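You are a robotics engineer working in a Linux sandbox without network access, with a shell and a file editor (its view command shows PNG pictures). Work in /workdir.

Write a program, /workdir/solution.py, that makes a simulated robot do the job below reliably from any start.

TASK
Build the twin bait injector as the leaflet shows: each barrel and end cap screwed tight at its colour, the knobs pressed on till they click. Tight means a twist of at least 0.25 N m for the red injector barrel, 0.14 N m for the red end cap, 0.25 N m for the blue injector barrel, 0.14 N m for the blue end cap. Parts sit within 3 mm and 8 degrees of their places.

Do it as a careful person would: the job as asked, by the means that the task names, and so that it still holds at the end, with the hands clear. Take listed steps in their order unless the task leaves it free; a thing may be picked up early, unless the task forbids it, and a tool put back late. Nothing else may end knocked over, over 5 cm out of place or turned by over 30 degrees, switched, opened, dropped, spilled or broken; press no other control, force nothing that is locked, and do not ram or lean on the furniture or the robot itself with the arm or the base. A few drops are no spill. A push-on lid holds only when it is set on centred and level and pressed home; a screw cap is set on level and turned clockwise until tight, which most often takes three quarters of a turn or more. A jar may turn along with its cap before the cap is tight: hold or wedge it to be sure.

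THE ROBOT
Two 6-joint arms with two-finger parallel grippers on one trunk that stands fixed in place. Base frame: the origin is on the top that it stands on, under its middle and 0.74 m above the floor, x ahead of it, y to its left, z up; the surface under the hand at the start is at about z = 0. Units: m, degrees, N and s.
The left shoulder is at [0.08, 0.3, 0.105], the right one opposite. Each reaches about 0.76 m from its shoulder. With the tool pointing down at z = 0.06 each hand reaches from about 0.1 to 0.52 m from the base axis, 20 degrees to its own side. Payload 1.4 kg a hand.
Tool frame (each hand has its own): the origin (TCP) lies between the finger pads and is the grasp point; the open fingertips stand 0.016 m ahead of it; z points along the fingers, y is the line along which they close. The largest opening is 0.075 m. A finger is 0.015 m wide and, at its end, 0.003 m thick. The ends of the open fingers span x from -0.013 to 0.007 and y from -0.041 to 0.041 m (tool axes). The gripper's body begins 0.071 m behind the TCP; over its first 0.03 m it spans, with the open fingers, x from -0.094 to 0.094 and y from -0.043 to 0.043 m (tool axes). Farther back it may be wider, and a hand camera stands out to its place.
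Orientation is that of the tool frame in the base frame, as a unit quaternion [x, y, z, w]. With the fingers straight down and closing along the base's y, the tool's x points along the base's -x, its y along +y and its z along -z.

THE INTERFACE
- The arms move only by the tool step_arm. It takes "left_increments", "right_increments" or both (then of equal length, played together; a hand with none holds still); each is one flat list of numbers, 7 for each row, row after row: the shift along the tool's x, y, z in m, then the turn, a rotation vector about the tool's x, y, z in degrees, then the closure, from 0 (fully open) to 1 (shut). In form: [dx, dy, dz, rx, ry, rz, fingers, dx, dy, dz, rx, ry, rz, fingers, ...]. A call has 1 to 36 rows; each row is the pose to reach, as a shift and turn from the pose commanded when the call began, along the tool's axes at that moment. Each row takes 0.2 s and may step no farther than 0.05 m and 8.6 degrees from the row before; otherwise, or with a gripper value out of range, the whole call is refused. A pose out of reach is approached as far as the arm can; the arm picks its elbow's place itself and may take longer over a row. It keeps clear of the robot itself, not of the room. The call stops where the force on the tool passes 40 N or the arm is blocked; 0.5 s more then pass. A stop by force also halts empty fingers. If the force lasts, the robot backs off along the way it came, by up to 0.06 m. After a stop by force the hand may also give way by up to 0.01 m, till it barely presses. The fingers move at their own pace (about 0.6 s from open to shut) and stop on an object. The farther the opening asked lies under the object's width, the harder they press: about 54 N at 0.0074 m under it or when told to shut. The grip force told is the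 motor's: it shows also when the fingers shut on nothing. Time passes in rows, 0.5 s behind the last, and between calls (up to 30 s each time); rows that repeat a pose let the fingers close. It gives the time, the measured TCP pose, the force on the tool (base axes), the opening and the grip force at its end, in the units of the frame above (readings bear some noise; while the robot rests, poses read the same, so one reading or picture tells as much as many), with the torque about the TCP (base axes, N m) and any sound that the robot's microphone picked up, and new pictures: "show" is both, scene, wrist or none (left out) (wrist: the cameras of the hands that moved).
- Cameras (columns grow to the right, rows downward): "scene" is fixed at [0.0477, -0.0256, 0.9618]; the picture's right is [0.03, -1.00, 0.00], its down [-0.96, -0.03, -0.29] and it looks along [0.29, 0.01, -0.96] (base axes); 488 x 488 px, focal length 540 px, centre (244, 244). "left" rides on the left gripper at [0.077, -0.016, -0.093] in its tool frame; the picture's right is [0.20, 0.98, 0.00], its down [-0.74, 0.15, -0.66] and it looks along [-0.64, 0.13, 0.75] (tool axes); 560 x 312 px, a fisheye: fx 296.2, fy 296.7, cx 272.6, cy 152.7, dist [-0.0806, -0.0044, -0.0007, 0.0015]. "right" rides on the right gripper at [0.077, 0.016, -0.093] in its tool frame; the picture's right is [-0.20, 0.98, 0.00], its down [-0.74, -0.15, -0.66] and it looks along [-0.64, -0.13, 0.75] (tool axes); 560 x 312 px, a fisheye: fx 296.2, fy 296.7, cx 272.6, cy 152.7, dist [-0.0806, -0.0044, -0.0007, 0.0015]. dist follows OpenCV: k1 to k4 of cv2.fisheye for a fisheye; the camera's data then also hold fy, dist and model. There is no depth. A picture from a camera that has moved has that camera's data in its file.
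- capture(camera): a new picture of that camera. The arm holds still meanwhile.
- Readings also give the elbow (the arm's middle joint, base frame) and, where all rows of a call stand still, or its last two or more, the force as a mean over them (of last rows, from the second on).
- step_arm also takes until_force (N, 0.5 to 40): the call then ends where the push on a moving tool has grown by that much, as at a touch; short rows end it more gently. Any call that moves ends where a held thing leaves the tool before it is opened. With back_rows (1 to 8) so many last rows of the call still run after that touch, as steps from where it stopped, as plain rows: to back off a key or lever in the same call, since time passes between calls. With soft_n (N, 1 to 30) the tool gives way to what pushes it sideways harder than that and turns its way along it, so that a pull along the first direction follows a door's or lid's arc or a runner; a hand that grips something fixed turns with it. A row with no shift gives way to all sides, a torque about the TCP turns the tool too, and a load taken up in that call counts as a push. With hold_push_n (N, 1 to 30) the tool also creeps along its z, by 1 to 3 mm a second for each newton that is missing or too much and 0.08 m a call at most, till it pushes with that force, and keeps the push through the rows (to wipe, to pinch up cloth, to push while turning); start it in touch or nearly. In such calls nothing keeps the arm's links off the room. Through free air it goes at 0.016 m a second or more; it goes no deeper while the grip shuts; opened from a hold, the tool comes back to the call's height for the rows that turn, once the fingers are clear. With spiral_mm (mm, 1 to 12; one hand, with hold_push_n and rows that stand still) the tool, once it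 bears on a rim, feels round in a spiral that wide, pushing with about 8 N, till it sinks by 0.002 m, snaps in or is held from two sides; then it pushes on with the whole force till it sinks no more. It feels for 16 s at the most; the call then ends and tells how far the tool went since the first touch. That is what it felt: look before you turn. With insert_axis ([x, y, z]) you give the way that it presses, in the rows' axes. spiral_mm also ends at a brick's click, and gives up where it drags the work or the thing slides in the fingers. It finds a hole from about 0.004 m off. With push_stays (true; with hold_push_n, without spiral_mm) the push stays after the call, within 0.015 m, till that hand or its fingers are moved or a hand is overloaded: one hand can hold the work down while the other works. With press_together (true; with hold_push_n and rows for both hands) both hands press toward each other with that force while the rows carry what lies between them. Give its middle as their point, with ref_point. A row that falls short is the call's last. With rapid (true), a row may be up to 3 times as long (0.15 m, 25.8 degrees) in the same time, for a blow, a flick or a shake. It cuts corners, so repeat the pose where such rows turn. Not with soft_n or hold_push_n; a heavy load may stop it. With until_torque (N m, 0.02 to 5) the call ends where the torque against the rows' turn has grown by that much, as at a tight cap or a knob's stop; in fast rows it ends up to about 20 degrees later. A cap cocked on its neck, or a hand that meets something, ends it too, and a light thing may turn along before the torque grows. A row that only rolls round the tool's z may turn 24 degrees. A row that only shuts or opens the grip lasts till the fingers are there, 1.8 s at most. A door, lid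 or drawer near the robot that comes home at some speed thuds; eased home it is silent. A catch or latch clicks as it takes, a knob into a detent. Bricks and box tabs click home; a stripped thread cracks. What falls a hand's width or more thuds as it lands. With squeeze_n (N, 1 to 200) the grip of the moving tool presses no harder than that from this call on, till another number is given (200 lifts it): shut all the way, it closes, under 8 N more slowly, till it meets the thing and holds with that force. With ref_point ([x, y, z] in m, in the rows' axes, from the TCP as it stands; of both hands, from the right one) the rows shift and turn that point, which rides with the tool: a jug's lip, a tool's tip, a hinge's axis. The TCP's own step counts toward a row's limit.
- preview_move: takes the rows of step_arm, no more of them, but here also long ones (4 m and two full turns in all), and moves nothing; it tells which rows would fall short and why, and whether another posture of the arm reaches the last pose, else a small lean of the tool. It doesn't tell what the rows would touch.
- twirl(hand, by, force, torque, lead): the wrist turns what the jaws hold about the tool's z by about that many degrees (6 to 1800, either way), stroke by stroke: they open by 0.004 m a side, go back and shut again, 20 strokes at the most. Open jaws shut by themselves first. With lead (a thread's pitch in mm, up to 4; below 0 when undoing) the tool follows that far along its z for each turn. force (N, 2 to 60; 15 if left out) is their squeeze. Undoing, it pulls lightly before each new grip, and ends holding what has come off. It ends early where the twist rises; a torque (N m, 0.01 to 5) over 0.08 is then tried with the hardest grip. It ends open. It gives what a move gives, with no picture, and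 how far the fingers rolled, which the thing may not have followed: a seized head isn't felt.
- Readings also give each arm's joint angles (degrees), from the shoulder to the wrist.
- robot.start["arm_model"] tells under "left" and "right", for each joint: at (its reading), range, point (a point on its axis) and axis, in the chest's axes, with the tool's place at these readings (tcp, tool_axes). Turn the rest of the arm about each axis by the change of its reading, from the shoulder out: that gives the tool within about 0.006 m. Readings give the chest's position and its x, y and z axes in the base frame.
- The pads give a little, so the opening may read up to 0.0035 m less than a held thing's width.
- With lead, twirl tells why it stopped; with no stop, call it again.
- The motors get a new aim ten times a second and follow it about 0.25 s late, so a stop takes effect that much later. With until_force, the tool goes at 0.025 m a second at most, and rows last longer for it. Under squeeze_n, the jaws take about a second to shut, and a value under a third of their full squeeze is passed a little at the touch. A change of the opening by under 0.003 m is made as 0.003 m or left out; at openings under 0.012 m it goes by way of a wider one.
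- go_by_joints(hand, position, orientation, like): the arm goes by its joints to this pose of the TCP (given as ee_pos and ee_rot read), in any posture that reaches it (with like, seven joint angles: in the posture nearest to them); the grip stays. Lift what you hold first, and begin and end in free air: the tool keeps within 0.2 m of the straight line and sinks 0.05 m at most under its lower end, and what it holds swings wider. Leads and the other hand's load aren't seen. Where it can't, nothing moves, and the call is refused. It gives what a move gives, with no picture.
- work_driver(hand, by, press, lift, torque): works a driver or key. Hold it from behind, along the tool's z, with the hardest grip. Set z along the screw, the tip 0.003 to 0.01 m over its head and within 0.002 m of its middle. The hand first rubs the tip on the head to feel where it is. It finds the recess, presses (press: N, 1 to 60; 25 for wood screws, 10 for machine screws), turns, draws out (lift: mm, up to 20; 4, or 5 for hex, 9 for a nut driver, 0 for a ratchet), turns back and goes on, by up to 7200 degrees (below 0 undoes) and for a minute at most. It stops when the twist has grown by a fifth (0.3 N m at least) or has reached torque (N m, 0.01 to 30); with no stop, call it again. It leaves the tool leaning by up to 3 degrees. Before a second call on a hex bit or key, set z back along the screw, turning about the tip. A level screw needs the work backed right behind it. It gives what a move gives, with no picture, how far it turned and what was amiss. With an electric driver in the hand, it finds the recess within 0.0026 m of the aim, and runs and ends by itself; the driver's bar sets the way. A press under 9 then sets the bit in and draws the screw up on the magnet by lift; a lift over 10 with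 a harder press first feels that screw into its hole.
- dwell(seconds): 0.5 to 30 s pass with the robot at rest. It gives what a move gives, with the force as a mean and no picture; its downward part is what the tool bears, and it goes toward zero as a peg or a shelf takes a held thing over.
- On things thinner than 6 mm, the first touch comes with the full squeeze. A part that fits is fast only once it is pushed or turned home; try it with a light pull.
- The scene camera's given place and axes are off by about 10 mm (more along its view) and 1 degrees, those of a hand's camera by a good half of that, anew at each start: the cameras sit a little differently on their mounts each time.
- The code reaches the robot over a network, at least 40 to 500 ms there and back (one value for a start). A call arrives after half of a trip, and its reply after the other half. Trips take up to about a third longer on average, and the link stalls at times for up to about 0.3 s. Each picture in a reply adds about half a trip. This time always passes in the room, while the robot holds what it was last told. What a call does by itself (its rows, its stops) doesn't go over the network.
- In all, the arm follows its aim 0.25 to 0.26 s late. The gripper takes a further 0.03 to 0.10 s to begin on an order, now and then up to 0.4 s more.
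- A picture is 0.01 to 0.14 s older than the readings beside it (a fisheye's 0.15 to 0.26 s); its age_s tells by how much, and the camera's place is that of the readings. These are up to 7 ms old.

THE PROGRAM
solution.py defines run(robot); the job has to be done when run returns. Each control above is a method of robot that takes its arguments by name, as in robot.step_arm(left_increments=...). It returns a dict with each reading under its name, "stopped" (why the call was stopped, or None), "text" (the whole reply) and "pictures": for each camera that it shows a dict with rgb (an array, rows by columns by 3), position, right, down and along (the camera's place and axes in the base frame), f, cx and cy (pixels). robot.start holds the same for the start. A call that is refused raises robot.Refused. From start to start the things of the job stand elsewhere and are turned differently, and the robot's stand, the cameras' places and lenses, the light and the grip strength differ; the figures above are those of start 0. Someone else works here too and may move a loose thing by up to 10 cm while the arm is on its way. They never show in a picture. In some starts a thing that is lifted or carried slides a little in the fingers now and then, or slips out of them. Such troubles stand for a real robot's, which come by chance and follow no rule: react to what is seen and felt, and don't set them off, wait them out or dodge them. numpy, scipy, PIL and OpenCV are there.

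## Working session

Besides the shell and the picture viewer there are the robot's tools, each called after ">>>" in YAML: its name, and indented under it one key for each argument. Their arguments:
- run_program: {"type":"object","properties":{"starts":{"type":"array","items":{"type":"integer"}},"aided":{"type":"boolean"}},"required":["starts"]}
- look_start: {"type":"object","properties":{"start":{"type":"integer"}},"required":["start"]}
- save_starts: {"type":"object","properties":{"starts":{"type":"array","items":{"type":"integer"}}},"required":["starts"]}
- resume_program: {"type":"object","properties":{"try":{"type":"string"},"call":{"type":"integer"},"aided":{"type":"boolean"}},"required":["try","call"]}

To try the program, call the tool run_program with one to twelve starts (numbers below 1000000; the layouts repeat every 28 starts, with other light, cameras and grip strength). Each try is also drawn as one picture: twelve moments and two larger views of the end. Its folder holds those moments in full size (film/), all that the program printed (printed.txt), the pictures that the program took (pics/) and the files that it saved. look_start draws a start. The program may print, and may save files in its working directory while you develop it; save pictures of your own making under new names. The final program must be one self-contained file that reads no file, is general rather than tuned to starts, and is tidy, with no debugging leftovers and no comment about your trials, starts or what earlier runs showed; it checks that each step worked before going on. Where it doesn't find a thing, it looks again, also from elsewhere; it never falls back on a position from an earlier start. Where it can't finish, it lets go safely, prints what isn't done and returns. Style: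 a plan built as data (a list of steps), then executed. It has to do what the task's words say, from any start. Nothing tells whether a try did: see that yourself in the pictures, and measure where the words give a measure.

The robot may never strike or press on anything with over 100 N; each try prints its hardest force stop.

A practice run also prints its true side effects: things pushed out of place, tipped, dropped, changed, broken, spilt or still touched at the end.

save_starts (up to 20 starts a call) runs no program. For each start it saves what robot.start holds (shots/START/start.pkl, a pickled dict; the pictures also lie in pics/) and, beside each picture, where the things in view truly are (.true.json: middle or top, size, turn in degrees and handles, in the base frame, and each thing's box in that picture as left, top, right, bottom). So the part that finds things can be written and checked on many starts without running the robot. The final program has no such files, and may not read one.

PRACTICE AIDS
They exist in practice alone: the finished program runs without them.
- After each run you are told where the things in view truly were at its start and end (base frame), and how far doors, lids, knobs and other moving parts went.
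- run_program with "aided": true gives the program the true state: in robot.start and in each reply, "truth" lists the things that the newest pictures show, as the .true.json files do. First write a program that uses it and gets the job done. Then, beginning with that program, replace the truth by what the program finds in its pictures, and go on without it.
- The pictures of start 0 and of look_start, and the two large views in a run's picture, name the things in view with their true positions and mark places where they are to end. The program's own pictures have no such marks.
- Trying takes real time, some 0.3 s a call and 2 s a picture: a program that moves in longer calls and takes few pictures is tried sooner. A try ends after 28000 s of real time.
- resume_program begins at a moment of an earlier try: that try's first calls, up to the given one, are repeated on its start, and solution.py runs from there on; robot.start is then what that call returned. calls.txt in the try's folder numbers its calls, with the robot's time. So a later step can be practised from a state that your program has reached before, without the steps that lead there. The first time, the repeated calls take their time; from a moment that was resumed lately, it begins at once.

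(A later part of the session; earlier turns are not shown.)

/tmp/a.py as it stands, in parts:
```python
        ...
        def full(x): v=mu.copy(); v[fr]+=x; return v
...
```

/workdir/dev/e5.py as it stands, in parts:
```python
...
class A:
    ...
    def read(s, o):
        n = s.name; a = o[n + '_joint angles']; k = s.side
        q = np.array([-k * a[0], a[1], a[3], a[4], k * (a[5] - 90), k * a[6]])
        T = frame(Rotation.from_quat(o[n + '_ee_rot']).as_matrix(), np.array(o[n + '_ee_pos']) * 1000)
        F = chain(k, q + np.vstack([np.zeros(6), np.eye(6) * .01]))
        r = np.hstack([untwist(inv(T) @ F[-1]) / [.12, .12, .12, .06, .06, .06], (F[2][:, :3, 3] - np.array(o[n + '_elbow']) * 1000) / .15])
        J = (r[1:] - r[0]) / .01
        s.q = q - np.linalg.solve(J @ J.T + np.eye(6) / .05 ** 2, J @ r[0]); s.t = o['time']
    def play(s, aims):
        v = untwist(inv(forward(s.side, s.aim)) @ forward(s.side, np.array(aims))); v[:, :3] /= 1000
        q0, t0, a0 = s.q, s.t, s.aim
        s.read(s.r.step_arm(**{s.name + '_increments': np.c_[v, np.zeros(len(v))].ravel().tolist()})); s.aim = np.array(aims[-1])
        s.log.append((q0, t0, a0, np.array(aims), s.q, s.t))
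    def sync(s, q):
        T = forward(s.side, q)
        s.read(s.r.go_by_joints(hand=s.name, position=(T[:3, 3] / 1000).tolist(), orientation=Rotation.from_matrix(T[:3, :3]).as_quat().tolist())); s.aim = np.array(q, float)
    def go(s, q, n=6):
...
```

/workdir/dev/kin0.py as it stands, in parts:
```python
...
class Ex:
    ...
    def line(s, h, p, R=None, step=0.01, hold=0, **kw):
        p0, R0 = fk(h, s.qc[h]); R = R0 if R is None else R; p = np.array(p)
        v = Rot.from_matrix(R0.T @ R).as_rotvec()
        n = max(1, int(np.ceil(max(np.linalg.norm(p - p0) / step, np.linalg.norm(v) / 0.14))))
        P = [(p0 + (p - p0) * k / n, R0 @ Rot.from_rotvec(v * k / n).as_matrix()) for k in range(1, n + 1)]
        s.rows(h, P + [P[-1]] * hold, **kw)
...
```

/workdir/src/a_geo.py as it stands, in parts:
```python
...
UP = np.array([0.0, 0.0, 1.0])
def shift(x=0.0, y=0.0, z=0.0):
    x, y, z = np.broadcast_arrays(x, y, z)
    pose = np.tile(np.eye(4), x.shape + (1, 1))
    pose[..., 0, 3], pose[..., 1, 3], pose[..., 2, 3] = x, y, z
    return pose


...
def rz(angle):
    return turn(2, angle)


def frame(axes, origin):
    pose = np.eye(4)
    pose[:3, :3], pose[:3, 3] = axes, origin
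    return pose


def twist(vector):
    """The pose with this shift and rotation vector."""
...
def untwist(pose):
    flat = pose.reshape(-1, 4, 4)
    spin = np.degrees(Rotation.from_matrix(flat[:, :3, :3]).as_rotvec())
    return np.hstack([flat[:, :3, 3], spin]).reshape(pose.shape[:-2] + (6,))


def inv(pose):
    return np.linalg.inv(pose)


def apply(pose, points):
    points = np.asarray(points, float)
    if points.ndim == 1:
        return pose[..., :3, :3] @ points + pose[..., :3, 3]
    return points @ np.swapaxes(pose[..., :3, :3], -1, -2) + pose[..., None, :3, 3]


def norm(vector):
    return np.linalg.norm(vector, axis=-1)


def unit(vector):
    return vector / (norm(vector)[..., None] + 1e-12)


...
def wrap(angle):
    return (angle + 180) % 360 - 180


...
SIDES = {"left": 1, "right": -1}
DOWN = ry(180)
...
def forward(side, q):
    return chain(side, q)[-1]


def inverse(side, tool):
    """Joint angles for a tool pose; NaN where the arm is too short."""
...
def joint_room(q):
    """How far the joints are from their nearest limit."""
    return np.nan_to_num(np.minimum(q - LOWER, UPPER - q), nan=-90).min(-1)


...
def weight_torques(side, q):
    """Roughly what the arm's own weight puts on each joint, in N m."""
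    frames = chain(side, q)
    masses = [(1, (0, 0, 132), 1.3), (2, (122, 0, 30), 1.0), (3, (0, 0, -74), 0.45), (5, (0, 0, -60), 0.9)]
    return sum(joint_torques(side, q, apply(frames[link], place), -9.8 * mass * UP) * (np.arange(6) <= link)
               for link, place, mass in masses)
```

```bash
cd /workdir
cat > src/b_shapes.py <<'E'


# ---------------------------------------------------------------- shapes


def circle(radius, z, x=0.0, y=0.0):
    count = 48 if radius > 10 else 32 if radius > 4 else 16
    angle = np.arange(count) * 2 * np.pi / count
    radius = radius / np.sqrt(np.cos(np.pi / count))
    return np.stack([x + radius * np.cos(angle), y + radius * np.sin(angle), np.full(count, float(z))], 1)


def rectangle(x0, x1, y0, y1, z):
    return np.array([[x0, y0, z], [x1, y0, z], [x1, y1, z], [x0, y1, z]], float)


def box(x0, x1, y0, y1, z0, z1):
    return np.vstack([rectangle(x0, x1, y0, y1, z0), rectangle(x0, x1, y0, y1, z1)])


def lathe(*profile, x=0.0, y=0.0):
    """A convex body of revolution from (radius, height) pairs."""
    widest = max(radius for radius, _ in profile)
    return np.vstack([circle(widest, z) * [radius / widest, radius / widest, 1] for radius, z in profile]) + [x, y, 0]


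def cylinder(radius, z0, z1, x=0.0, y=0.0):
    return lathe((radius, z0), (radius, z1), x=x, y=y)


def along(a, b, spacing):
    count = max(1, round(norm(b - a) / spacing))
    return a + (b - a) * ((np.arange(count) + 0.5) / count)[:, None]


class Shape:
    """Convex solids, and the edges by which a camera knows them.

    Loops are further edges on a top (+1) or bottom (-1) face, such as the rim of a hole or a
    painted patch, each with the colour that it encloses if that is a dependable one.
    """

    def __init__(self, solids, colour=None, loops=(), edged=None, spacing=3.0):
        self.solids, self.colour = solids, colour
        self.corners = np.vstack(solids)
        self.centre = (self.corners.min(0) + self.corners.max(0)) / 2
        self.radius = norm(self.corners - self.centre).max()
        hulls = [ConvexHull(solid) for solid in solids]
        planes = [np.unique(hull.equations.round(5), axis=0) for hull in hulls]
        self.planes = np.vstack(planes)
        self.first_plane = np.cumsum([0] + [len(p) for p in planes[:-1]])
        edges = []
        for hull in hulls[:edged]:
            for face, others in enumerate(hull.neighbors):
                for corner, other in enumerate(others):
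                    one, two = hull.equations[face, :3], hull.equations[other, :3]
                    if other > face and one @ two < 0.9999:
                        a, b = hull.points[np.delete(hull.simplices[face], corner)]
                        edges.append((a, b, one, two, one + two, one @ two < 0.9, ""))
        for loop, facing, inside in loops:
            for a, b in zip(loop, np.roll(loop, -1, 0)):
                edges.append((a, b, facing * UP, facing * UP, np.cross(b - a, UP), True, inside))
        samples = [(point, unit(b - a), one, two, unit(out), sharp, inside)
                   for a, b, one, two, out, sharp, inside in edges for point in along(a, b, spacing)]
        if samples:
            self.points, self.tangents, self.one, self.two, self.outward, self.sharp, self.inside = (
                np.array(column) for column in zip(*samples))

    def distance(self, points):
        """No more than the distance of the points from the shape; below zero inside it."""
        heights = points @ self.planes[:, :3].T + self.planes[:, 3]
        return np.maximum.reduceat(heights, self.first_plane, axis=-1).min(-1)

    def hides(self, points, eye, grow=0.0, start=0.0):
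        """Whether the lines from the points to the eye pass through the shape."""
        height = points @ self.planes[:, :3].T + self.planes[:, 3] - grow
        slope = (eye - points) @ self.planes[:, :3].T
        crossing = -height / np.where(np.abs(slope) < 1e-9, 1e-9, slope)
        enter = np.maximum.reduceat(np.where(slope < -1e-9, crossing, -np.inf), self.first_plane, axis=1)
        leave = np.minimum.reduceat(np.where(slope < -1e-9, np.inf, crossing), self.first_plane, axis=1)
        return (np.maximum(enter, start) < np.minimum(leave, 1)).any(1)


BOSS_X, BOSS_TOP, BODY_TOP, BOARD_TOP = 34.25, 48.0, 33.1, 12.0

BLOCK = Shape(
    [box(-80, 80, -49.9, 49.9, 0, 9.4), box(-58.5, 58.5, -24.5, 24.5, 0, BODY_TOP), box(-6, 6, -44, 0, 14, 27),
     cylinder(12, 30, BOSS_TOP, x=-BOSS_X), cylinder(12, 30, BOSS_TOP, x=BOSS_X)],
    "grey",
    [(rectangle(-80, 80, -49.9, 49.9, 9.4), 1, "off table"), (rectangle(-58.5, 58.5, -24.5, 24.5, BODY_TOP), 1, ""),
     (rectangle(-58, -27.85, -46.2, -30, 9.4), 1, "red patch"), (rectangle(27.85, 58, -46.2, -30, 9.4), 1, "blue patch"),
     (circle(6.15, BOSS_TOP, x=-BOSS_X), 1, ""), (circle(6.15, BOSS_TOP, x=BOSS_X), 1, "")],
    edged=0, spacing=4.0)


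def board_shape(side):
    """A parts board with its pegs, sockets and rests."""
    inner, outer = 38 * side, -38 * side
    fittings = [(16, 22, inner, 88), (10, 24, inner, -35), (3, 22, inner, 26),
                (11, 24, outer, 88), (16, 24, outer, 26), (15, 24, outer, -35)]
    return Shape([box(-75, 75, -117.5, 117.5, 0, BOARD_TOP), box(-45, 45, -100, -84, 0, 20)]
                 + [cylinder(radius, 0, top, x, y) for radius, top, x, y in fittings], "wood", edged=1, spacing=6.0)


def barrel_shape(colour):
    return Shape([cylinder(16.5, 0, 85), cylinder(18, 28, 42), cylinder(19.5, 40, 43)], colour,
                 [(circle(13.5, 85), 1, ""), (circle(13.5, 0), -1, "")])


def cap_shape(colour):
    return Shape([cylinder(21, 0, 16)], colour, [(circle(6.5, 16), 1, ""), (circle(17.5, 0), -1, "")])


INSERT = Shape([cylinder(9, 12, 19), cylinder(5.25, 0, 13)], "brass",
               [(circle(2, 19), 1, ""), (circle(2, 0), -1, "")], spacing=2.0)
RING = Shape([cylinder(18, 0, 4)], "orange", [(circle(13.5, 4), 1, ""), (circle(13.5, 0), -1, "")])
ROD = Shape([cylinder(12.5, 0, 12), cylinder(5, 11, 96), cylinder(3, 95, 110)], "pale")
KNOB = Shape([lathe((8, 0), (12, 4), (12, 17), (8, 21))], "black", [(circle(3.5, 0), -1, "")], spacing=2.0)
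BRACE = Shape([np.vstack([cylinder(22, 0, 8, x=x) for x in (-34, 34)])], "dark",
              [(circle(18, z, x=x), facing, "") for x in (-34, 34) for z, facing in ((8, 1), (0, -1))])
LINK = Shape([box(-46, 46, -10, 10, 0, 8)], "pale",
             [(circle(4, z, x=x), facing, "") for x in (-34, 34) for z, facing in ((8, 1), (0, -1))])

# The finger on the tool's +y side with the jaws shut: its outline as the camera sees it, and its two halves.
FINGER_OUTLINE = np.array([(-53.2, 2.75, -38.2), (-25.65, 0.7, -8), (-5.14, -0.02, 14.87), (5.71, 0.28, 15.61),
                           (6.45, 2.83, 15.89), (6.71, 7.62, -12.11), (6.75, 23.4, -50)])
FINGER_TIP = np.array([(-5.2, 0, 15.5), (6.4, 0, 15.9), (-5.2, 2.9, 15.5), (6.5, 2.9, 15.9),
                       (-29.5, 0.7, -12), (6.7, 0.3, -12), (-29.5, 7.6, -12), (6.7, 7.6, -12)])
FINGER_ROOT = np.vstack([FINGER_TIP[4:], [(-60, 3.3, -45.7), (-60, 22, -45.7), (6.8, 23.4, -50),
                                          (-93, 4, -62), (-93, 27, -62), (-93, 4, -72), (-93, 27, -72),
                                          (6.8, 3, -72), (6.8, 27, -72)]])
FINGERS = {side: Shape([FINGER_TIP * [1, side, 1], FINGER_ROOT * [1, side, 1]], edged=0) for side in (1, -1)}


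def fingers_at(tool, opening):
    return [(shape, tool @ shift(y=side * opening / 2)) for side, shape in FINGERS.items()]
E
cat > src/c_vision.py <<'E'


# ---------------------------------------------------------------- pictures

MOUNTS = {name: frame(np.array([[0.2029 * side, -0.7385, -0.6430], [0.9792, 0.1530 * side, 0.1333 * side],
                                [0.0, -0.6567, 0.7542]]), (77.5, -16.05 * side, -93.9))
          for name, side in SIDES.items()}
TABLE_GREEN = np.array([0.285, 0.400, 0.315])


def ramp(value, zero, one):
    return np.clip((value - zero) / (one - zero), 0, 1)


def sample(image, uv, smooth=cv2.INTER_LINEAR):
    """The image's values at these pixel positions."""
    flat = np.asarray(uv, np.float32).reshape(-1, 2)
    padded = np.zeros((-(-len(flat) // 1024) * 1024 or 1024, 2), np.float32)
    padded[:len(flat)] = flat
    values = cv2.remap(image, padded.reshape(-1, 1024, 2), None, smooth, borderMode=cv2.BORDER_REPLICATE)
    return values.reshape((-1,) + image.shape[2:])[:len(flat)].reshape(uv.shape[:-1] + image.shape[2:])


def table_cast(rgb):
    """The gains that give the table its usual green, or None if little of it shows."""
    pixels = rgb[::4, ::4].reshape(-1, 3).astype(float)
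    share = pixels / (pixels.sum(1, keepdims=True) + 1)
    table = (share[:, 1] - share[:, [0, 2]].mean(1) > 0.05) & (share[:, 2] > 0.25) & (pixels[:, 1] > 60)
    return TABLE_GREEN / np.median(share[table], 0) if table.mean() > 0.15 else None


class Shot:
    """A hand camera's picture, with the state of the arm that took it."""

    def __init__(self, picture, name, aim, opening, gains):
        self.name, self.opening = name, opening
        self.rgb = (picture["rgb"] * gains).astype(np.float32)
        self.focal, self.middle = np.array([picture["f"], picture["fy"]]), np.array([picture["cx"], picture["cy"]])
        self.distortion = np.array(picture["dist"], float)
        told = frame(np.transpose([picture[k] for k in ("right", "down", "along")]), np.array(picture["position"]) * 1000)
        self.q = inverse(SIDES[name], told @ inv(MOUNTS[name]))
        self.strain = aim - self.q
        self.tool = self.camera = None
        self.layers = {}

    def project(self, points):
        """Pixel positions of points given in the camera's frame."""
        off_axis = np.hypot(points[..., 0], points[..., 1]) + 1e-9
        angle = np.minimum(np.arctan2(off_axis, points[..., 2]), 1.5)
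        square = angle * angle
        k1, k2, k3, k4 = self.distortion
        scale = angle * (1 + square * (k1 + square * (k2 + square * (k3 + square * k4)))) / off_axis
        return points[..., :2] * scale[..., None] * self.focal + self.middle

    def pixels(self, points):
        return self.project(apply(inv(self.camera), points))

    def in_frame(self, uv):
        """Clear of the picture's border, its dark corners and the gripper's body."""
        return (uv[..., 1] > 3) & (uv[..., 1] < 268) & (norm(uv - self.middle) < 268)

    def layer(self, name):
        """How much each pixel looks like this colour, from 0 to 1."""
        if name not in self.layers:
            self.layers[name] = self.clear_view() if name == "clear" else self.likeness(name).astype(np.float32)
        return self.layers[name]

    def clear_view(self):
        rows, columns = np.indices(self.rgb.shape[:2])
        clear = self.in_frame(np.stack([columns, rows], -1)).astype(np.uint8)
        for shape, pose in fingers_at(self.tool, self.opening):
            for solid in shape.solids:
                a, b = apply(pose, solid)[:, None], apply(pose, solid)[None]
                outline = self.pixels(np.vstack([a + (b - a) * t for t in (0, 0.25, 0.5)]).reshape(-1, 3))
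                cv2.fillConvexPoly(clear, cv2.convexHull(outline.round().astype(np.int32)), 0)
        return cv2.erode(clear, np.ones((5, 5))).astype(np.float32)

    def likeness(self, name):
        if "hsv" not in self.layers:
            self.layers["hsv"] = cv2.cvtColor(cv2.GaussianBlur(self.rgb, (0, 0), 0.7) + 2, cv2.COLOR_RGB2HSV)
        hue, saturation, value = np.moveaxis(self.layers["hsv"], -1, 0)

        def near(wanted, width, soft):
            return ramp(np.abs(wrap(hue - wanted)), width + soft, width)

        if name == "table":
            return near(135, 32, 14) * ramp(saturation, 0.11, 0.19)
        if name == "off table":
            return 1 - self.layer("table")
        if name == "wood":
            return near(34, 12, 14) * ramp(saturation, 0.22, 0.34) * ramp(saturation, 0.76, 0.66)
        if name == "brass":
            return near(45, 9, 6) * ramp(saturation, 0.58, 0.7)
        if name == "orange":
            return near(18, 7, 5) * ramp(saturation, 0.56, 0.7)
        if name == "red":
            return near(357, 10, 10) * ramp(saturation, 0.35, 0.6)
        if name == "blue":
            return near(220, 14, 14) * ramp(saturation, 0.55, 0.72)
        if name == "red patch":
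            return near(357, 14, 12) * ramp(saturation, 0.25, 0.5)
        if name == "blue patch":
            return near(220, 16, 14) * ramp(saturation, 0.25, 0.5)
        plain = ramp(saturation, 0.24, 0.13)
        if name in ("black", "dark"):
            brightest = 85 if name == "black" else 115
            return np.maximum(plain, ramp(value, 34, 22)) * ramp(value, brightest + 25, brightest)
        return plain * ramp(value, 55, 85)

    def visible_edges(self, shape, view, others):
        """The shape's edge samples in sight, and which of them border on the background."""
        eye = inv(view)[:3, 3]
        sight = eye - shape.points
        one, two = np.sum(shape.one * sight, 1) > 0, np.sum(shape.two * sight, 1) > 0
        chosen = np.flatnonzero((one != two) | (one & two & shape.sharp))
        chosen = chosen[self.in_frame(self.project(apply(view, shape.points[chosen])))]
        chosen = chosen[~shape.hides(shape.points[chosen], eye, grow=-0.15)]
        for other, other_view in others:
            local = inv(other_view) @ view
            middle = apply(other_view, other.centre)
            rays = unit(apply(view, shape.points[chosen]))
            close = np.flatnonzero(norm(np.cross(rays, middle)) < other.radius + 2)
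            if len(close):
                hidden = other.hides(apply(local, shape.points[chosen[close]]), apply(local, eye), grow=0.8, start=0.012)
                chosen = np.delete(chosen, close[hidden])
        outline = one[chosen] != two[chosen]
        beside = shape.points[chosen[outline]] + 1.0 * shape.outward[chosen[outline]]
        outline[outline] = ~shape.hides(beside, eye, start=-np.inf)
        return chosen, outline

    def edges(self, shape, view, reach, others):
        """Seeks the shape's edges within reach pixels of where the view (camera from shape) puts them.

        Gives how each sample moves across its edge with a twist of the shape, how far off its edge
        lies, and how many were sought. A long reach goes by colour, a short one by contrast.
        """
        chosen, outline = self.visible_edges(shape, view, others)
        colours = np.where(outline, shape.colour, shape.inside[chosen])
        if reach > 3:
            chosen, colours = chosen[colours != ""], colours[colours != ""]
        points = shape.points[chosen]
        uv = self.project(apply(view, points))
        moves = np.stack([self.project(apply(view, points + 0.01 * axis)) - uv for axis in np.eye(3)], 2) / 0.01
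        tangent = unit(np.einsum("nij,nj->ni", moves, shape.tangents[chosen]))
        normal = tangent[:, ::-1] * [1, -1]
        slope = np.einsum("ni,nij->nj", normal, moves)
        sign = np.where(np.sum(slope * shape.outward[chosen], 1) < 0, -1, 1)[:, None]
        normal, slope = normal * sign, slope * sign
        steps = np.arange(-reach - 1.5, reach + 1.6, 0.5)
        lines = (uv[:, None, None] + steps[:, None] * normal[:, None, None]
                 + np.array([-1, 0, 1])[:, None, None] * tangent[:, None, None])
        if reach > 3:
            profile = np.zeros(lines.shape[::2])
            for colour in set(colours):
                profile[colours == colour] = sample(self.layer(colour), lines[colours == colour]).mean(1)
            contrast = 40 * (profile[:, :-4] - profile[:, 4:])
            steps = steps[2:-2]
        else:
            profile = sample(self.rgb, lines, cv2.INTER_CUBIC).mean(1)
            contrast = norm(profile[:, 2:] - profile[:, :-2])
            steps = steps[1:-1]
        offset, strength = best_peaks(contrast, steps, reach)
        found = strength > 7
        rows = np.hstack([slope, np.radians(np.cross(points, slope))])
        return rows[found], offset[found], len(chosen)


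def best_peaks(contrast, steps, reach):
    """The strongest peak of each profile, nearer ones preferred, to a fraction of a step."""
    before, here, after = contrast[:, :-2], contrast[:, 1:-1], contrast[:, 2:]
    merit = ((here >= before) & (here > after)) * here * np.exp(-0.8 * (steps[1:-1] / reach) ** 2)
    row, best = np.arange(len(contrast)), merit.argmax(1)
    before, here, after = before[row, best], here[row, best], after[row, best]
    offset = steps[1:-1][best] + np.clip(0.25 * (before - after) / np.minimum(before - 2 * here + after, -1e-6), -0.5, 0.5)
    return offset, np.where(merit[row, best] > 0, here, 0)


def robust_step(groups, prior, away, reach):
    """The change of the unknowns that best fits groups of (rows, offsets), and the information on them.

    The prior is an information matrix; the unknowns now stand `away` from its mean.
    """
    step, information = np.zeros(len(prior)), prior
    for scale in (reach / 2, reach / 4, reach / 6 + 0.1, reach / 8 + 0.15):
        information, pull = prior.copy(), -prior @ away
        for rows, offsets in groups:
            weight = 1 / (1 + ((rows @ step - offsets) / scale) ** 2) / (1 + len(offsets) / 40)
            weight /= (0.25 + reach / 12) ** 2
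            information += (rows.T * weight) @ rows
            pull += rows.T @ (weight * offsets)
        step = np.linalg.solve(information, pull)
    return step, information
E
cat > src/d_calib.py <<'E'


# ---------------------------------------------------------------- calibration

FRICTION = np.array([0.3, 0.85, 0.8, 0.7, 0.62, 0.52])
LANDMARKS = {"block": BLOCK, "left board": board_shape(1), "right board": board_shape(-1)}


class Calibration:
    """One joint estimate of the arms' errors and of where the block and the boards stand.

    An arm's errors are its joints' offsets, their sag under weight and their play, its base's
    height and its camera's mount. Every picture that shows a landmark refines them.
    """
    ARM_MEAN = [0] * 6 + [0, 0.04, 0.1, 0.5, 0.7, 0] + [-0.2, -0.03, -0.03, -0.06, -0.08, -0.07] + [0] * 7
    ARM_SIGMA = [1.8] * 6 + [0.001, 0.05, 0.08, 0.3, 0.4, 0.3] + [0.06] * 6 + [2.0] + [4, 4, 6, 0.4, 0.4, 0.4]
    SHOT_SIGMA = np.array([0.3, 0.3, 0.3, 0.08, 0.08, 0.08])

    def __init__(self):
        sizes = {"left": 25, "right": 25, "shot": 6, **{name: 3 for name in LANDMARKS}}
        ends = np.cumsum(list(sizes.values()))
        self.index = {name: np.arange(end - size, end) for (name, size), end in zip(sizes.items(), ends)}
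        self.state, self.covariance = np.zeros(ends[-1]), np.eye(ends[-1])
        for name in SIDES:
            self.reset(name, self.ARM_MEAN, self.ARM_SIGMA)
        self.known = set()

    def reset(self, name, mean, sigma):
        index = self.index[name]
        self.state[index] = mean
        self.covariance[index], self.covariance[:, index] = 0, 0
        self.covariance[index, index] = np.square(sigma)

    def loosen(self, name, sigma):
        self.covariance[self.index[name], self.index[name]] += np.square(sigma)

    def set_landmark(self, name, x, y, yaw, sigma):
        self.reset(name, (x, y, yaw), sigma)
        self.known.add(name)

    def landmark(self, name, state=None):
        x, y, yaw = (self.state if state is None else state)[..., self.index[name]].T
        return shift(x, y) @ rz(yaw)

    def joint_error(self, name, q, strain, state):
        errors = state[..., self.index[name]]
        return (errors[..., :6] + errors[..., 6:12] * weight_torques(SIDES[name], q)
                + errors[..., 12:18] * np.clip(strain / FRICTION, -1, 1))

    def tool(self, name, q, strain=0.0, state=None):
        """Where the tool truly is at these joint readings."""
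        state = self.state if state is None else state
        lift = shift(z=state[..., self.index[name][18]])
        return lift @ forward(SIDES[name], q + self.joint_error(name, q, strain, state))

    def joints(self, name, tool):
        """The joint readings at which the tool truly has this pose."""
        q = inverse(SIDES[name], shift(z=-self.state[self.index[name][18]]) @ tool)
        return q - self.joint_error(name, q, 0.0, self.state)

    def mount(self, name, state=None):
        return MOUNTS[name] @ twist((self.state if state is None else state)[..., self.index[name][19:]])

    def place(self, shot, state):
        """The tool's and the camera's pose for a shot."""
        tool = self.tool(shot.name, shot.q, shot.strain, state) @ twist(state[..., self.index["shot"]])
        return tool, tool @ self.mount(shot.name, state)

    def nearby(self, state):
        """The state itself, then the state with each entry nudged."""
        return state + 1e-3 * np.vstack([np.zeros(len(state)), np.eye(len(state))])

    def fit_fingers(self, shot):
        """Learns the camera's mount from the outline of the dark fingers before a bright background."""
        lines = [(FINGER_OUTLINE * [1, side, 1] + [0, side * shot.opening / 2, 0])[::side] for side in (1, -1)]
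        samples = [(p, unit(b - a)) for line in lines for a, b in zip(line, line[1:]) for p in along(a, b, 2.5)]
        points, tangents = (np.array(column) for column in zip(*samples))
        state, prior = self.state.copy(), np.linalg.inv(self.covariance)
        for reach in (30, 20, 10, 5, 3, 2):
            views = inv(self.mount(shot.name, self.nearby(state)))
            uv = shot.project(apply(views, points))
            normal = unit(shot.project(apply(views[0], points + 0.1 * tangents)) - uv[0])[:, ::-1] * [1, -1]
            steps = np.arange(-reach - 1, reach + 1.1, 0.5)
            profile = sample(shot.rgb, uv[0][:, None] + steps[:, None] * normal[:, None], cv2.INTER_CUBIC).mean(2)
            contrast = profile[:, 2:] - profile[:, :-2]
            if reach > 3:
                contrast *= 600 / (np.maximum(profile[:, :-2], 0) + 10) ** 1.5
            offset, strength = best_peaks(contrast, steps[1:-1], 2 * reach)
            found = (strength > 8) & shot.in_frame(uv[0])
            rows = np.sum((uv[1:] - uv[0]) * normal, 2).T / 1e-3
            step, information = robust_step([(rows[found], offset[found])], prior, state - self.state, reach)
            state += step
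        support = np.sum(np.abs(offset[found]) < 1) / shot.in_frame(uv[0]).sum()
        if support > 0.6:
            self.state, self.covariance = state, np.linalg.inv(information)
        return support

    def update(self, shot, things):
        """Fits the landmarks in a shot and settles its pose; things are (shape, pose) that may hide them.

        Gives the share of each landmark's edges that was found, for those well in sight.
        """
        self.reset("shot", 0, self.SHOT_SIGMA)
        shot.tool, shot.camera = self.place(shot, self.state)
        others = [(shape, inv(shot.camera) @ pose) for shape, pose in things + fingers_at(shot.tool, shot.opening)]
        names = [name for name in sorted(self.known) if self.well_in_sight(shot, name, others)]
        shares = {}
        while names:
            state, information, found = self.fit_landmarks(shot, names, others)
            shares.update(found)
            worst = min(names, key=found.get)
            if found[worst] > 0.45:
                self.state, self.covariance = state, np.linalg.inv(information)
                break
            names.remove(worst)
        shot.tool, shot.camera = self.place(shot, self.state)
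        return shares

    def well_in_sight(self, shot, name, others):
        view = inv(shot.camera) @ self.landmark(name)
        return norm(view[:3, 3]) < 480 and len(shot.visible_edges(LANDMARKS[name], view, others)[0]) > 35

    def fit_landmarks(self, shot, names, others):
        state, prior = self.state.copy(), np.linalg.inv(self.covariance)

        def linearise(name):
            states = self.nearby(state)
            views = inv(self.place(shot, states)[1]) @ self.landmark(name, states)
            return views[0], untwist(inv(views[0]) @ views[1:]).T / 1e-3

        def doubt(name):
            view, change = linearise(name)
            rows = shot.edges(LANDMARKS[name], view, 6, [])[0] @ change
            return np.sqrt(np.percentile(np.sum(rows @ self.covariance * rows, 1), 90)) if len(rows) else 12

        widest = 2.5 * max(doubt(name) for name in names)
        for reach in [r for r in (40, 28, 18, 11, 6) if r < 1.6 * widest] + [3, 2, 1.5]:
            groups, shares = [], {}
            for name in names:
                view, change = linearise(name)
                rows, offsets, sought = shot.edges(LANDMARKS[name], view, reach, others)
                groups.append((rows @ change, offsets))
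                shares[name] = np.sum(np.abs(offsets) < 0.7) / max(sought, 30)
            step, information = robust_step(groups, prior, state - self.state, reach)
            state += step
        return state, information, shares
E
cat > dev/e7.py <<'E'
exec(open('/workdir/dev/e5.py').read().split('def run')[0])
def moveq(a, q, hold=5):
    n = 1
    while True:
        Q = a.aim + (q - a.aim) * np.linspace(0, 1, n + 1)[:, None]; T = forward(a.side, Q); d = untwist(inv(T[:-1]) @ T[1:])
        if norm(d[:, :3]).max() < 40 and norm(d[:, 3:]).max() < 8: break
        n += 1
    a.play(list(Q[1:]) + [q] * hold)
GP = np.array([[x, y, z] for x, z in [(0, 16), (-94, -60), (15, -60), (105, -94), (-90, -200), (0, -200)] for y in (-45, 45)])
def run(robot):
    import pickle
    rng = np.random.default_rng(1); out = []; arms = {n: A(robot, n) for n in SIDES}
    def cap(a, tag):
        o = robot.capture(camera=a.name); out.append(dict(name=a.name, tag=tag, picture=o['pictures'][a.name], aim=a.aim.copy(), opening=75., truth=o['truth']))
    for a in arms.values():
        q = a.aim.copy(); q[1:4] = [0, 85, 60]; moveq(a, q, 0); a.sync(np.array([20 * a.side, 0, 85, 60, 0, 0.])); moveq(a, a.aim); cap(a, 'park')
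    tr = robot.start['truth']; blk = np.array([t for t in tr if 'block' in t['name']][0]['centre']) * 1000
    for a in arms.values():
        k = a.side
        for phi, q2, q3, a5, a6 in [(35, 5, 88, 35, 90), (8, 5, 88, 35, 90), (-20, 5, 88, 35, 90), (-45, 10, 83, 35, 90), (-45, -10, 100, 0, 0), (-15, -10, 100, 0, 0), (15, -10, 100, 0, 0)]:
            moveq(a, np.array([phi * k, q2, q3, 85, -a5 * k, a6 * k])); cap(a, 'survey')
        rod = np.array([t for t in tr if 'rod' in t['name'] and t['centre'][1] * k > 0][0]['centre']) * 1000
        ring = np.array([t for t in tr if 'ring' in t['name'] and t['centre'][1] * k > 0][0]['centre']) * 1000
        V = []
        for c, cnt, tag in [(blk, 8, 'block'), ((rod + ring) / 2 * [1, 1, .5], 14, 'board')]:
            W = []
            while len(W) < cnt:
                R = twist(np.r_[0, 0, 0, rng.normal(0, 30, 2), 0]) @ rz(rng.uniform(-170, 170)) @ DOWN
                ray = (R @ MOUNTS[a.name])[:3, :3] @ unit(np.array([rng.uniform(-.2, .2), rng.uniform(-.3, -.1), 1]))
                if ray[2] > -.45: continue
                T = shift(*(c + rng.normal(0, 25, 3) * [1, 1, 0] - ray * rng.uniform(150, 260) - (R @ MOUNTS[a.name])[:3, 3])) @ R
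                q = inverse(k, T); G = apply(T, GP)
                if joint_room(q) < 4 or G[:, 2].min() < 145 or G[:, 0].max() > 480 or G[:, 0].min() < 130 or (G[:, 1] * k).min() < -200: continue
                W.append((q, tag))
            V += W
        while V:
            q, tag = V.pop(int(np.argmin([np.abs(v[0] - a.aim).max() for v in V])))
            if apply(forward(k, a.aim + (q - a.aim) * np.linspace(0, 1, 12)[:, None]), GP)[..., 2].min() < 143:
                m = (q + a.aim) / 2; m[1:4] = [0, 80, 65]; moveq(a, m, 0)
            moveq(a, q); cap(a, tag)
            if tag == 'block' and k == 1 and not any(o['tag'] == 'lash' for o in out):
                q0 = a.q.copy()
                for f in (0, .7, 0, -.7, 0, 1.5, 0, -.7, -2.5, 0, .7):
                    moveq(a, q0 + f * FRICTION if abs(f) > 1 else a.q + f * FRICTION); cap(a, 'lash')
        m = a.aim.copy(); m[1:4] = [0, 80, 65]; moveq(a, m, 0); moveq(a, np.array([20 * a.side, 0, 85, 60, 0, 0.]))
    pickle.dump((out, tr), open('shots.pkl', 'wb'))
E
cat src/a_geo.py src/b_shapes.py src/c_vision.py dev/e7.py > solution.py; python3 -c "
exec(open('solution.py').read())
for k in (1,-1):
  for a5 in (35,-35):
    C=forward(k,[0,5,88,85,-a5*k,90*k])@MOUNTS['left' if k==1 else 'right']; print(a5,C[:3,2],C[:3,3])
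"
```

```text
35 [-0.1   0.09 -0.99] [369.07 158.95 352.07]
-35 [-0.12  0.96 -0.25] [373.94 242.   212.78]
35 [-0.1  -0.09 -0.99] [ 369.07 -158.95  352.07]
-35 [-0.12 -0.96 -0.25] [ 373.94 -242.    212.78]
```

>>> run_program:
  starts: [2,5,12]
  aided: true

```text
start 2: the program ran to its end; ended at 274 s after 154 calls; force stops 0; side effects: none; picture: runs/012_start2/film.png
truly, at the start (base frame, m): blending block middle [0.319, -0.122, 0.024], turned 10.0 degrees; nozzle insert middle [0.358, 0.115, 0.022], turned -108.0 degrees; seal ring middle [0.279, 0.164, 0.023], turned -90.0 degrees; plunger rod middle [0.402, 0.088, 0.067], turned -90.0 degrees; barrel brace middle [0.222, 0.126, 0.024], turned -90.0 degrees; nozzle insert middle [0.419, -0.281, 0.01], turned 161.0 degrees; seal ring middle [0.238, -0.423, 0.023], turned -84.0 degrees; plunger rod middle [0.352, -0.334, 0.067], turned -84.0 degrees; link bar middle [0.178, -0.392, 0.024], turned -84.0 degrees; red injector barrel middle [0.402, 0.164, 0.055], turned -90.0 degrees; red end cap middle [0.34, 0.164, 0.02], turned -90.0 degrees; push knob middle [0.356, 0.04, 0.012], turned 179.0 degrees; blue injector barrel middle [0.361, -0.409, 0.055], turned -84.0 degrees; blue end cap middle [0.273, -0.482, 0.008], turned 45.0 degrees; push knob middle [0.307, -0.377, 0.023], turned -165.0 degrees; blue t-shirt middle [0.304, 0.387, 0.03], its own corners (two of the hem, then the upper outer ends) [[0.338, 0.5, 0.003], [0.246, 0.392, 0.002], [0.261, 0.378, 0.014], [0.379, 0.426, 0.001]], the middle of its top edge [0.275, 0.324, 0.005], 19% lying open
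truly, at the end (base frame, m): blending block middle [0.319, -0.122, 0.024], turned 10.0 degrees; nozzle insert middle [0.358, 0.115, 0.022], turned -108.0 degrees; seal ring middle [0.279, 0.164, 0.023], turned -90.0 degrees; plunger rod middle [0.402, 0.088, 0.067], turned -90.0 degrees; barrel brace middle [0.222, 0.126, 0.024], turned -90.0 degrees; nozzle insert middle [0.419, -0.281, 0.01], turned 161.0 degrees; seal ring middle [0.238, -0.423, 0.023], turned -84.0 degrees; plunger rod middle [0.352, -0.334, 0.067], turned -84.0 degrees; link bar middle [0.178, -0.392, 0.024], turned -84.0 degrees; red injector barrel middle [0.402, 0.164, 0.055], turned -90.0 degrees; red end cap middle [0.34, 0.164, 0.02], turned -90.0 degrees; push knob middle [0.356, 0.04, 0.012], turned 179.0 degrees; blue injector barrel middle [0.361, -0.409, 0.055], turned -84.0 degrees; blue end cap middle [0.273, -0.482, 0.008], turned 45.0 degrees; push knob middle [0.307, -0.377, 0.023], turned -165.0 degrees; blue t-shirt middle [0.304, 0.387, 0.03], its own corners (two of the hem, then the upper outer ends) [[0.338, 0.5, 0.003], [0.246, 0.392, 0.002], [0.261, 0.378, 0.014], [0.379, 0.426, 0.001]], the middle of its top edge [0.275, 0.324, 0.005], 19% lying open

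start 5: the program ran to its end; ended at 284 s after 154 calls; force stops 0; side effects: none; picture: runs/012_start5/film.png
truly, at the start (base frame, m): blending block middle [0.39, 0.124, 0.024], turned -84.0 degrees; nozzle insert middle [0.401, 0.348, 0.021], turned 122.0 degrees; seal ring middle [0.303, 0.361, 0.023], turned -87.0 degrees; plunger rod middle [0.429, 0.291, 0.067], turned -87.0 degrees; barrel brace middle [0.248, 0.321, 0.024], turned -87.0 degrees; nozzle insert middle [0.348, -0.183, 0.022], turned 177.0 degrees; seal ring middle [0.281, -0.194, 0.023], turned -97.0 degrees; plunger rod middle [0.412, -0.133, 0.067], turned -97.0 degrees; link bar middle [0.229, -0.149, 0.024], turned -97.0 degrees; red injector barrel middle [0.411, 0.43, 0.023], turned 42.0 degrees; red end cap middle [0.364, 0.364, 0.02], turned -87.0 degrees; push knob middle [0.293, 0.19, 0.012], turned 122.0 degrees; blue injector barrel middle [0.403, -0.208, 0.055], turned -97.0 degrees; blue end cap middle [0.347, -0.264, 0.008], turned -11.0 degrees; push knob middle [0.347, -0.044, 0.011], turned -76.0 degrees; injector parts board middle [0.34, 0.325, 0.012], turned -87.0 degrees
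truly, at the end (base frame, m): blending block middle [0.39, 0.124, 0.024], turned -84.0 degrees; nozzle insert middle [0.401, 0.348, 0.021], turned 122.0 degrees; seal ring middle [0.303, 0.361, 0.023], turned -87.0 degrees; plunger rod middle [0.429, 0.291, 0.067], turned -87.0 degrees; barrel brace middle [0.248, 0.321, 0.024], turned -87.0 degrees; seal ring middle [0.281, -0.194, 0.023], turned -97.0 degrees; plunger rod middle [0.412, -0.133, 0.067], turned -97.0 degrees; link bar middle [0.229, -0.149, 0.024], turned -97.0 degrees; red injector barrel middle [0.411, 0.43, 0.023], turned 42.0 degrees; red end cap middle [0.364, 0.364, 0.02], turned -87.0 degrees; push knob middle [0.293, 0.19, 0.012], turned 122.0 degrees; blue injector barrel middle [0.403, -0.208, 0.055], turned -97.0 degrees; blue end cap middle [0.347, -0.264, 0.008], turned -11.0 degrees; push knob middle [0.347, -0.044, 0.011], turned -76.0 degrees; injector parts board middle [0.34, 0.325, 0.012], turned -87.0 degrees; blue t-shirt middle [0.354, 0.587, 0.03], its own corners (two of the hem, then the upper outer ends) [[0.388, 0.7, 0.003], [0.296, 0.592, 0.002], [0.311, 0.578, 0.014], [0.429, 0.626, 0.001]], the middle of its top edge [0.325, 0.524, 0.005], 19% lying open

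start 12: the program ran to its end; ended at 285 s after 152 calls; force stops 0; side effects: none; picture: runs/012_start12/film.png
truly, at the start (base frame, m): blending block middle [0.29, 0.018, 0.024], turned 92.0 degrees; nozzle insert middle [0.256, 0.137, 0.008], turned -164.0 degrees; seal ring middle [0.313, 0.266, 0.023], turned -88.0 degrees; plunger rod middle [0.439, 0.195, 0.067], turned -88.0 degrees; barrel brace middle [0.257, 0.226, 0.024], turned -88.0 degrees; nozzle insert middle [0.393, -0.42, 0.008], turned -174.0 degrees; seal ring middle [0.333, -0.311, 0.023], turned -97.0 degrees; plunger rod middle [0.465, -0.251, 0.067], turned -97.0 degrees; link bar middle [0.282, -0.266, 0.024], turned -97.0 degrees; red injector barrel middle [0.449, 0.3, 0.031], turned -138.0 degrees; red end cap middle [0.391, 0.317, 0.016], turned -99.0 degrees; push knob middle [0.355, 0.168, 0.023], turned 146.0 degrees; blue injector barrel middle [0.455, -0.327, 0.055], turned -97.0 degrees; blue end cap middle [0.394, -0.319, 0.02], turned -97.0 degrees; push knob middle [0.338, -0.2, 0.023], turned 142.0 degrees; injector parts board middle [0.373, -0.278, 0.012], turned -97.0 degrees
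truly, at the end (base frame, m): blending block middle [0.29, 0.018, 0.024], turned 92.0 degrees; nozzle insert middle [0.256, 0.137, 0.008], turned -164.0 degrees; seal ring middle [0.313, 0.266, 0.023], turned -88.0 degrees; plunger rod middle [0.439, 0.195, 0.067], turned -88.0 degrees; barrel brace middle [0.257, 0.226, 0.024], turned -88.0 degrees; nozzle insert middle [0.393, -0.42, 0.008], turned -174.0 degrees; seal ring middle [0.333, -0.311, 0.023], turned -97.0 degrees; plunger rod middle [0.465, -0.251, 0.067], turned -97.0 degrees; link bar middle [0.282, -0.266, 0.024], turned -97.0 degrees; red injector barrel middle [0.449, 0.3, 0.031], turned -138.0 degrees; red end cap middle [0.391, 0.317, 0.016], turned -99.0 degrees; push knob middle [0.355, 0.168, 0.023], turned 146.0 degrees; blue injector barrel middle [0.455, -0.327, 0.055], turned -97.0 degrees; blue end cap middle [0.394, -0.319, 0.02], turned -97.0 degrees; push knob middle [0.338, -0.2, 0.023], turned 142.0 degrees; blue t-shirt middle [0.354, 0.487, 0.03], its own corners (two of the hem, then the upper outer ends) [[0.388, 0.6, 0.003], [0.296, 0.492, 0.002], [0.311, 0.478, 0.014], [0.429, 0.526, 0.001]], the middle of its top edge [0.325, 0.424, 0.005], 19% lying open
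```

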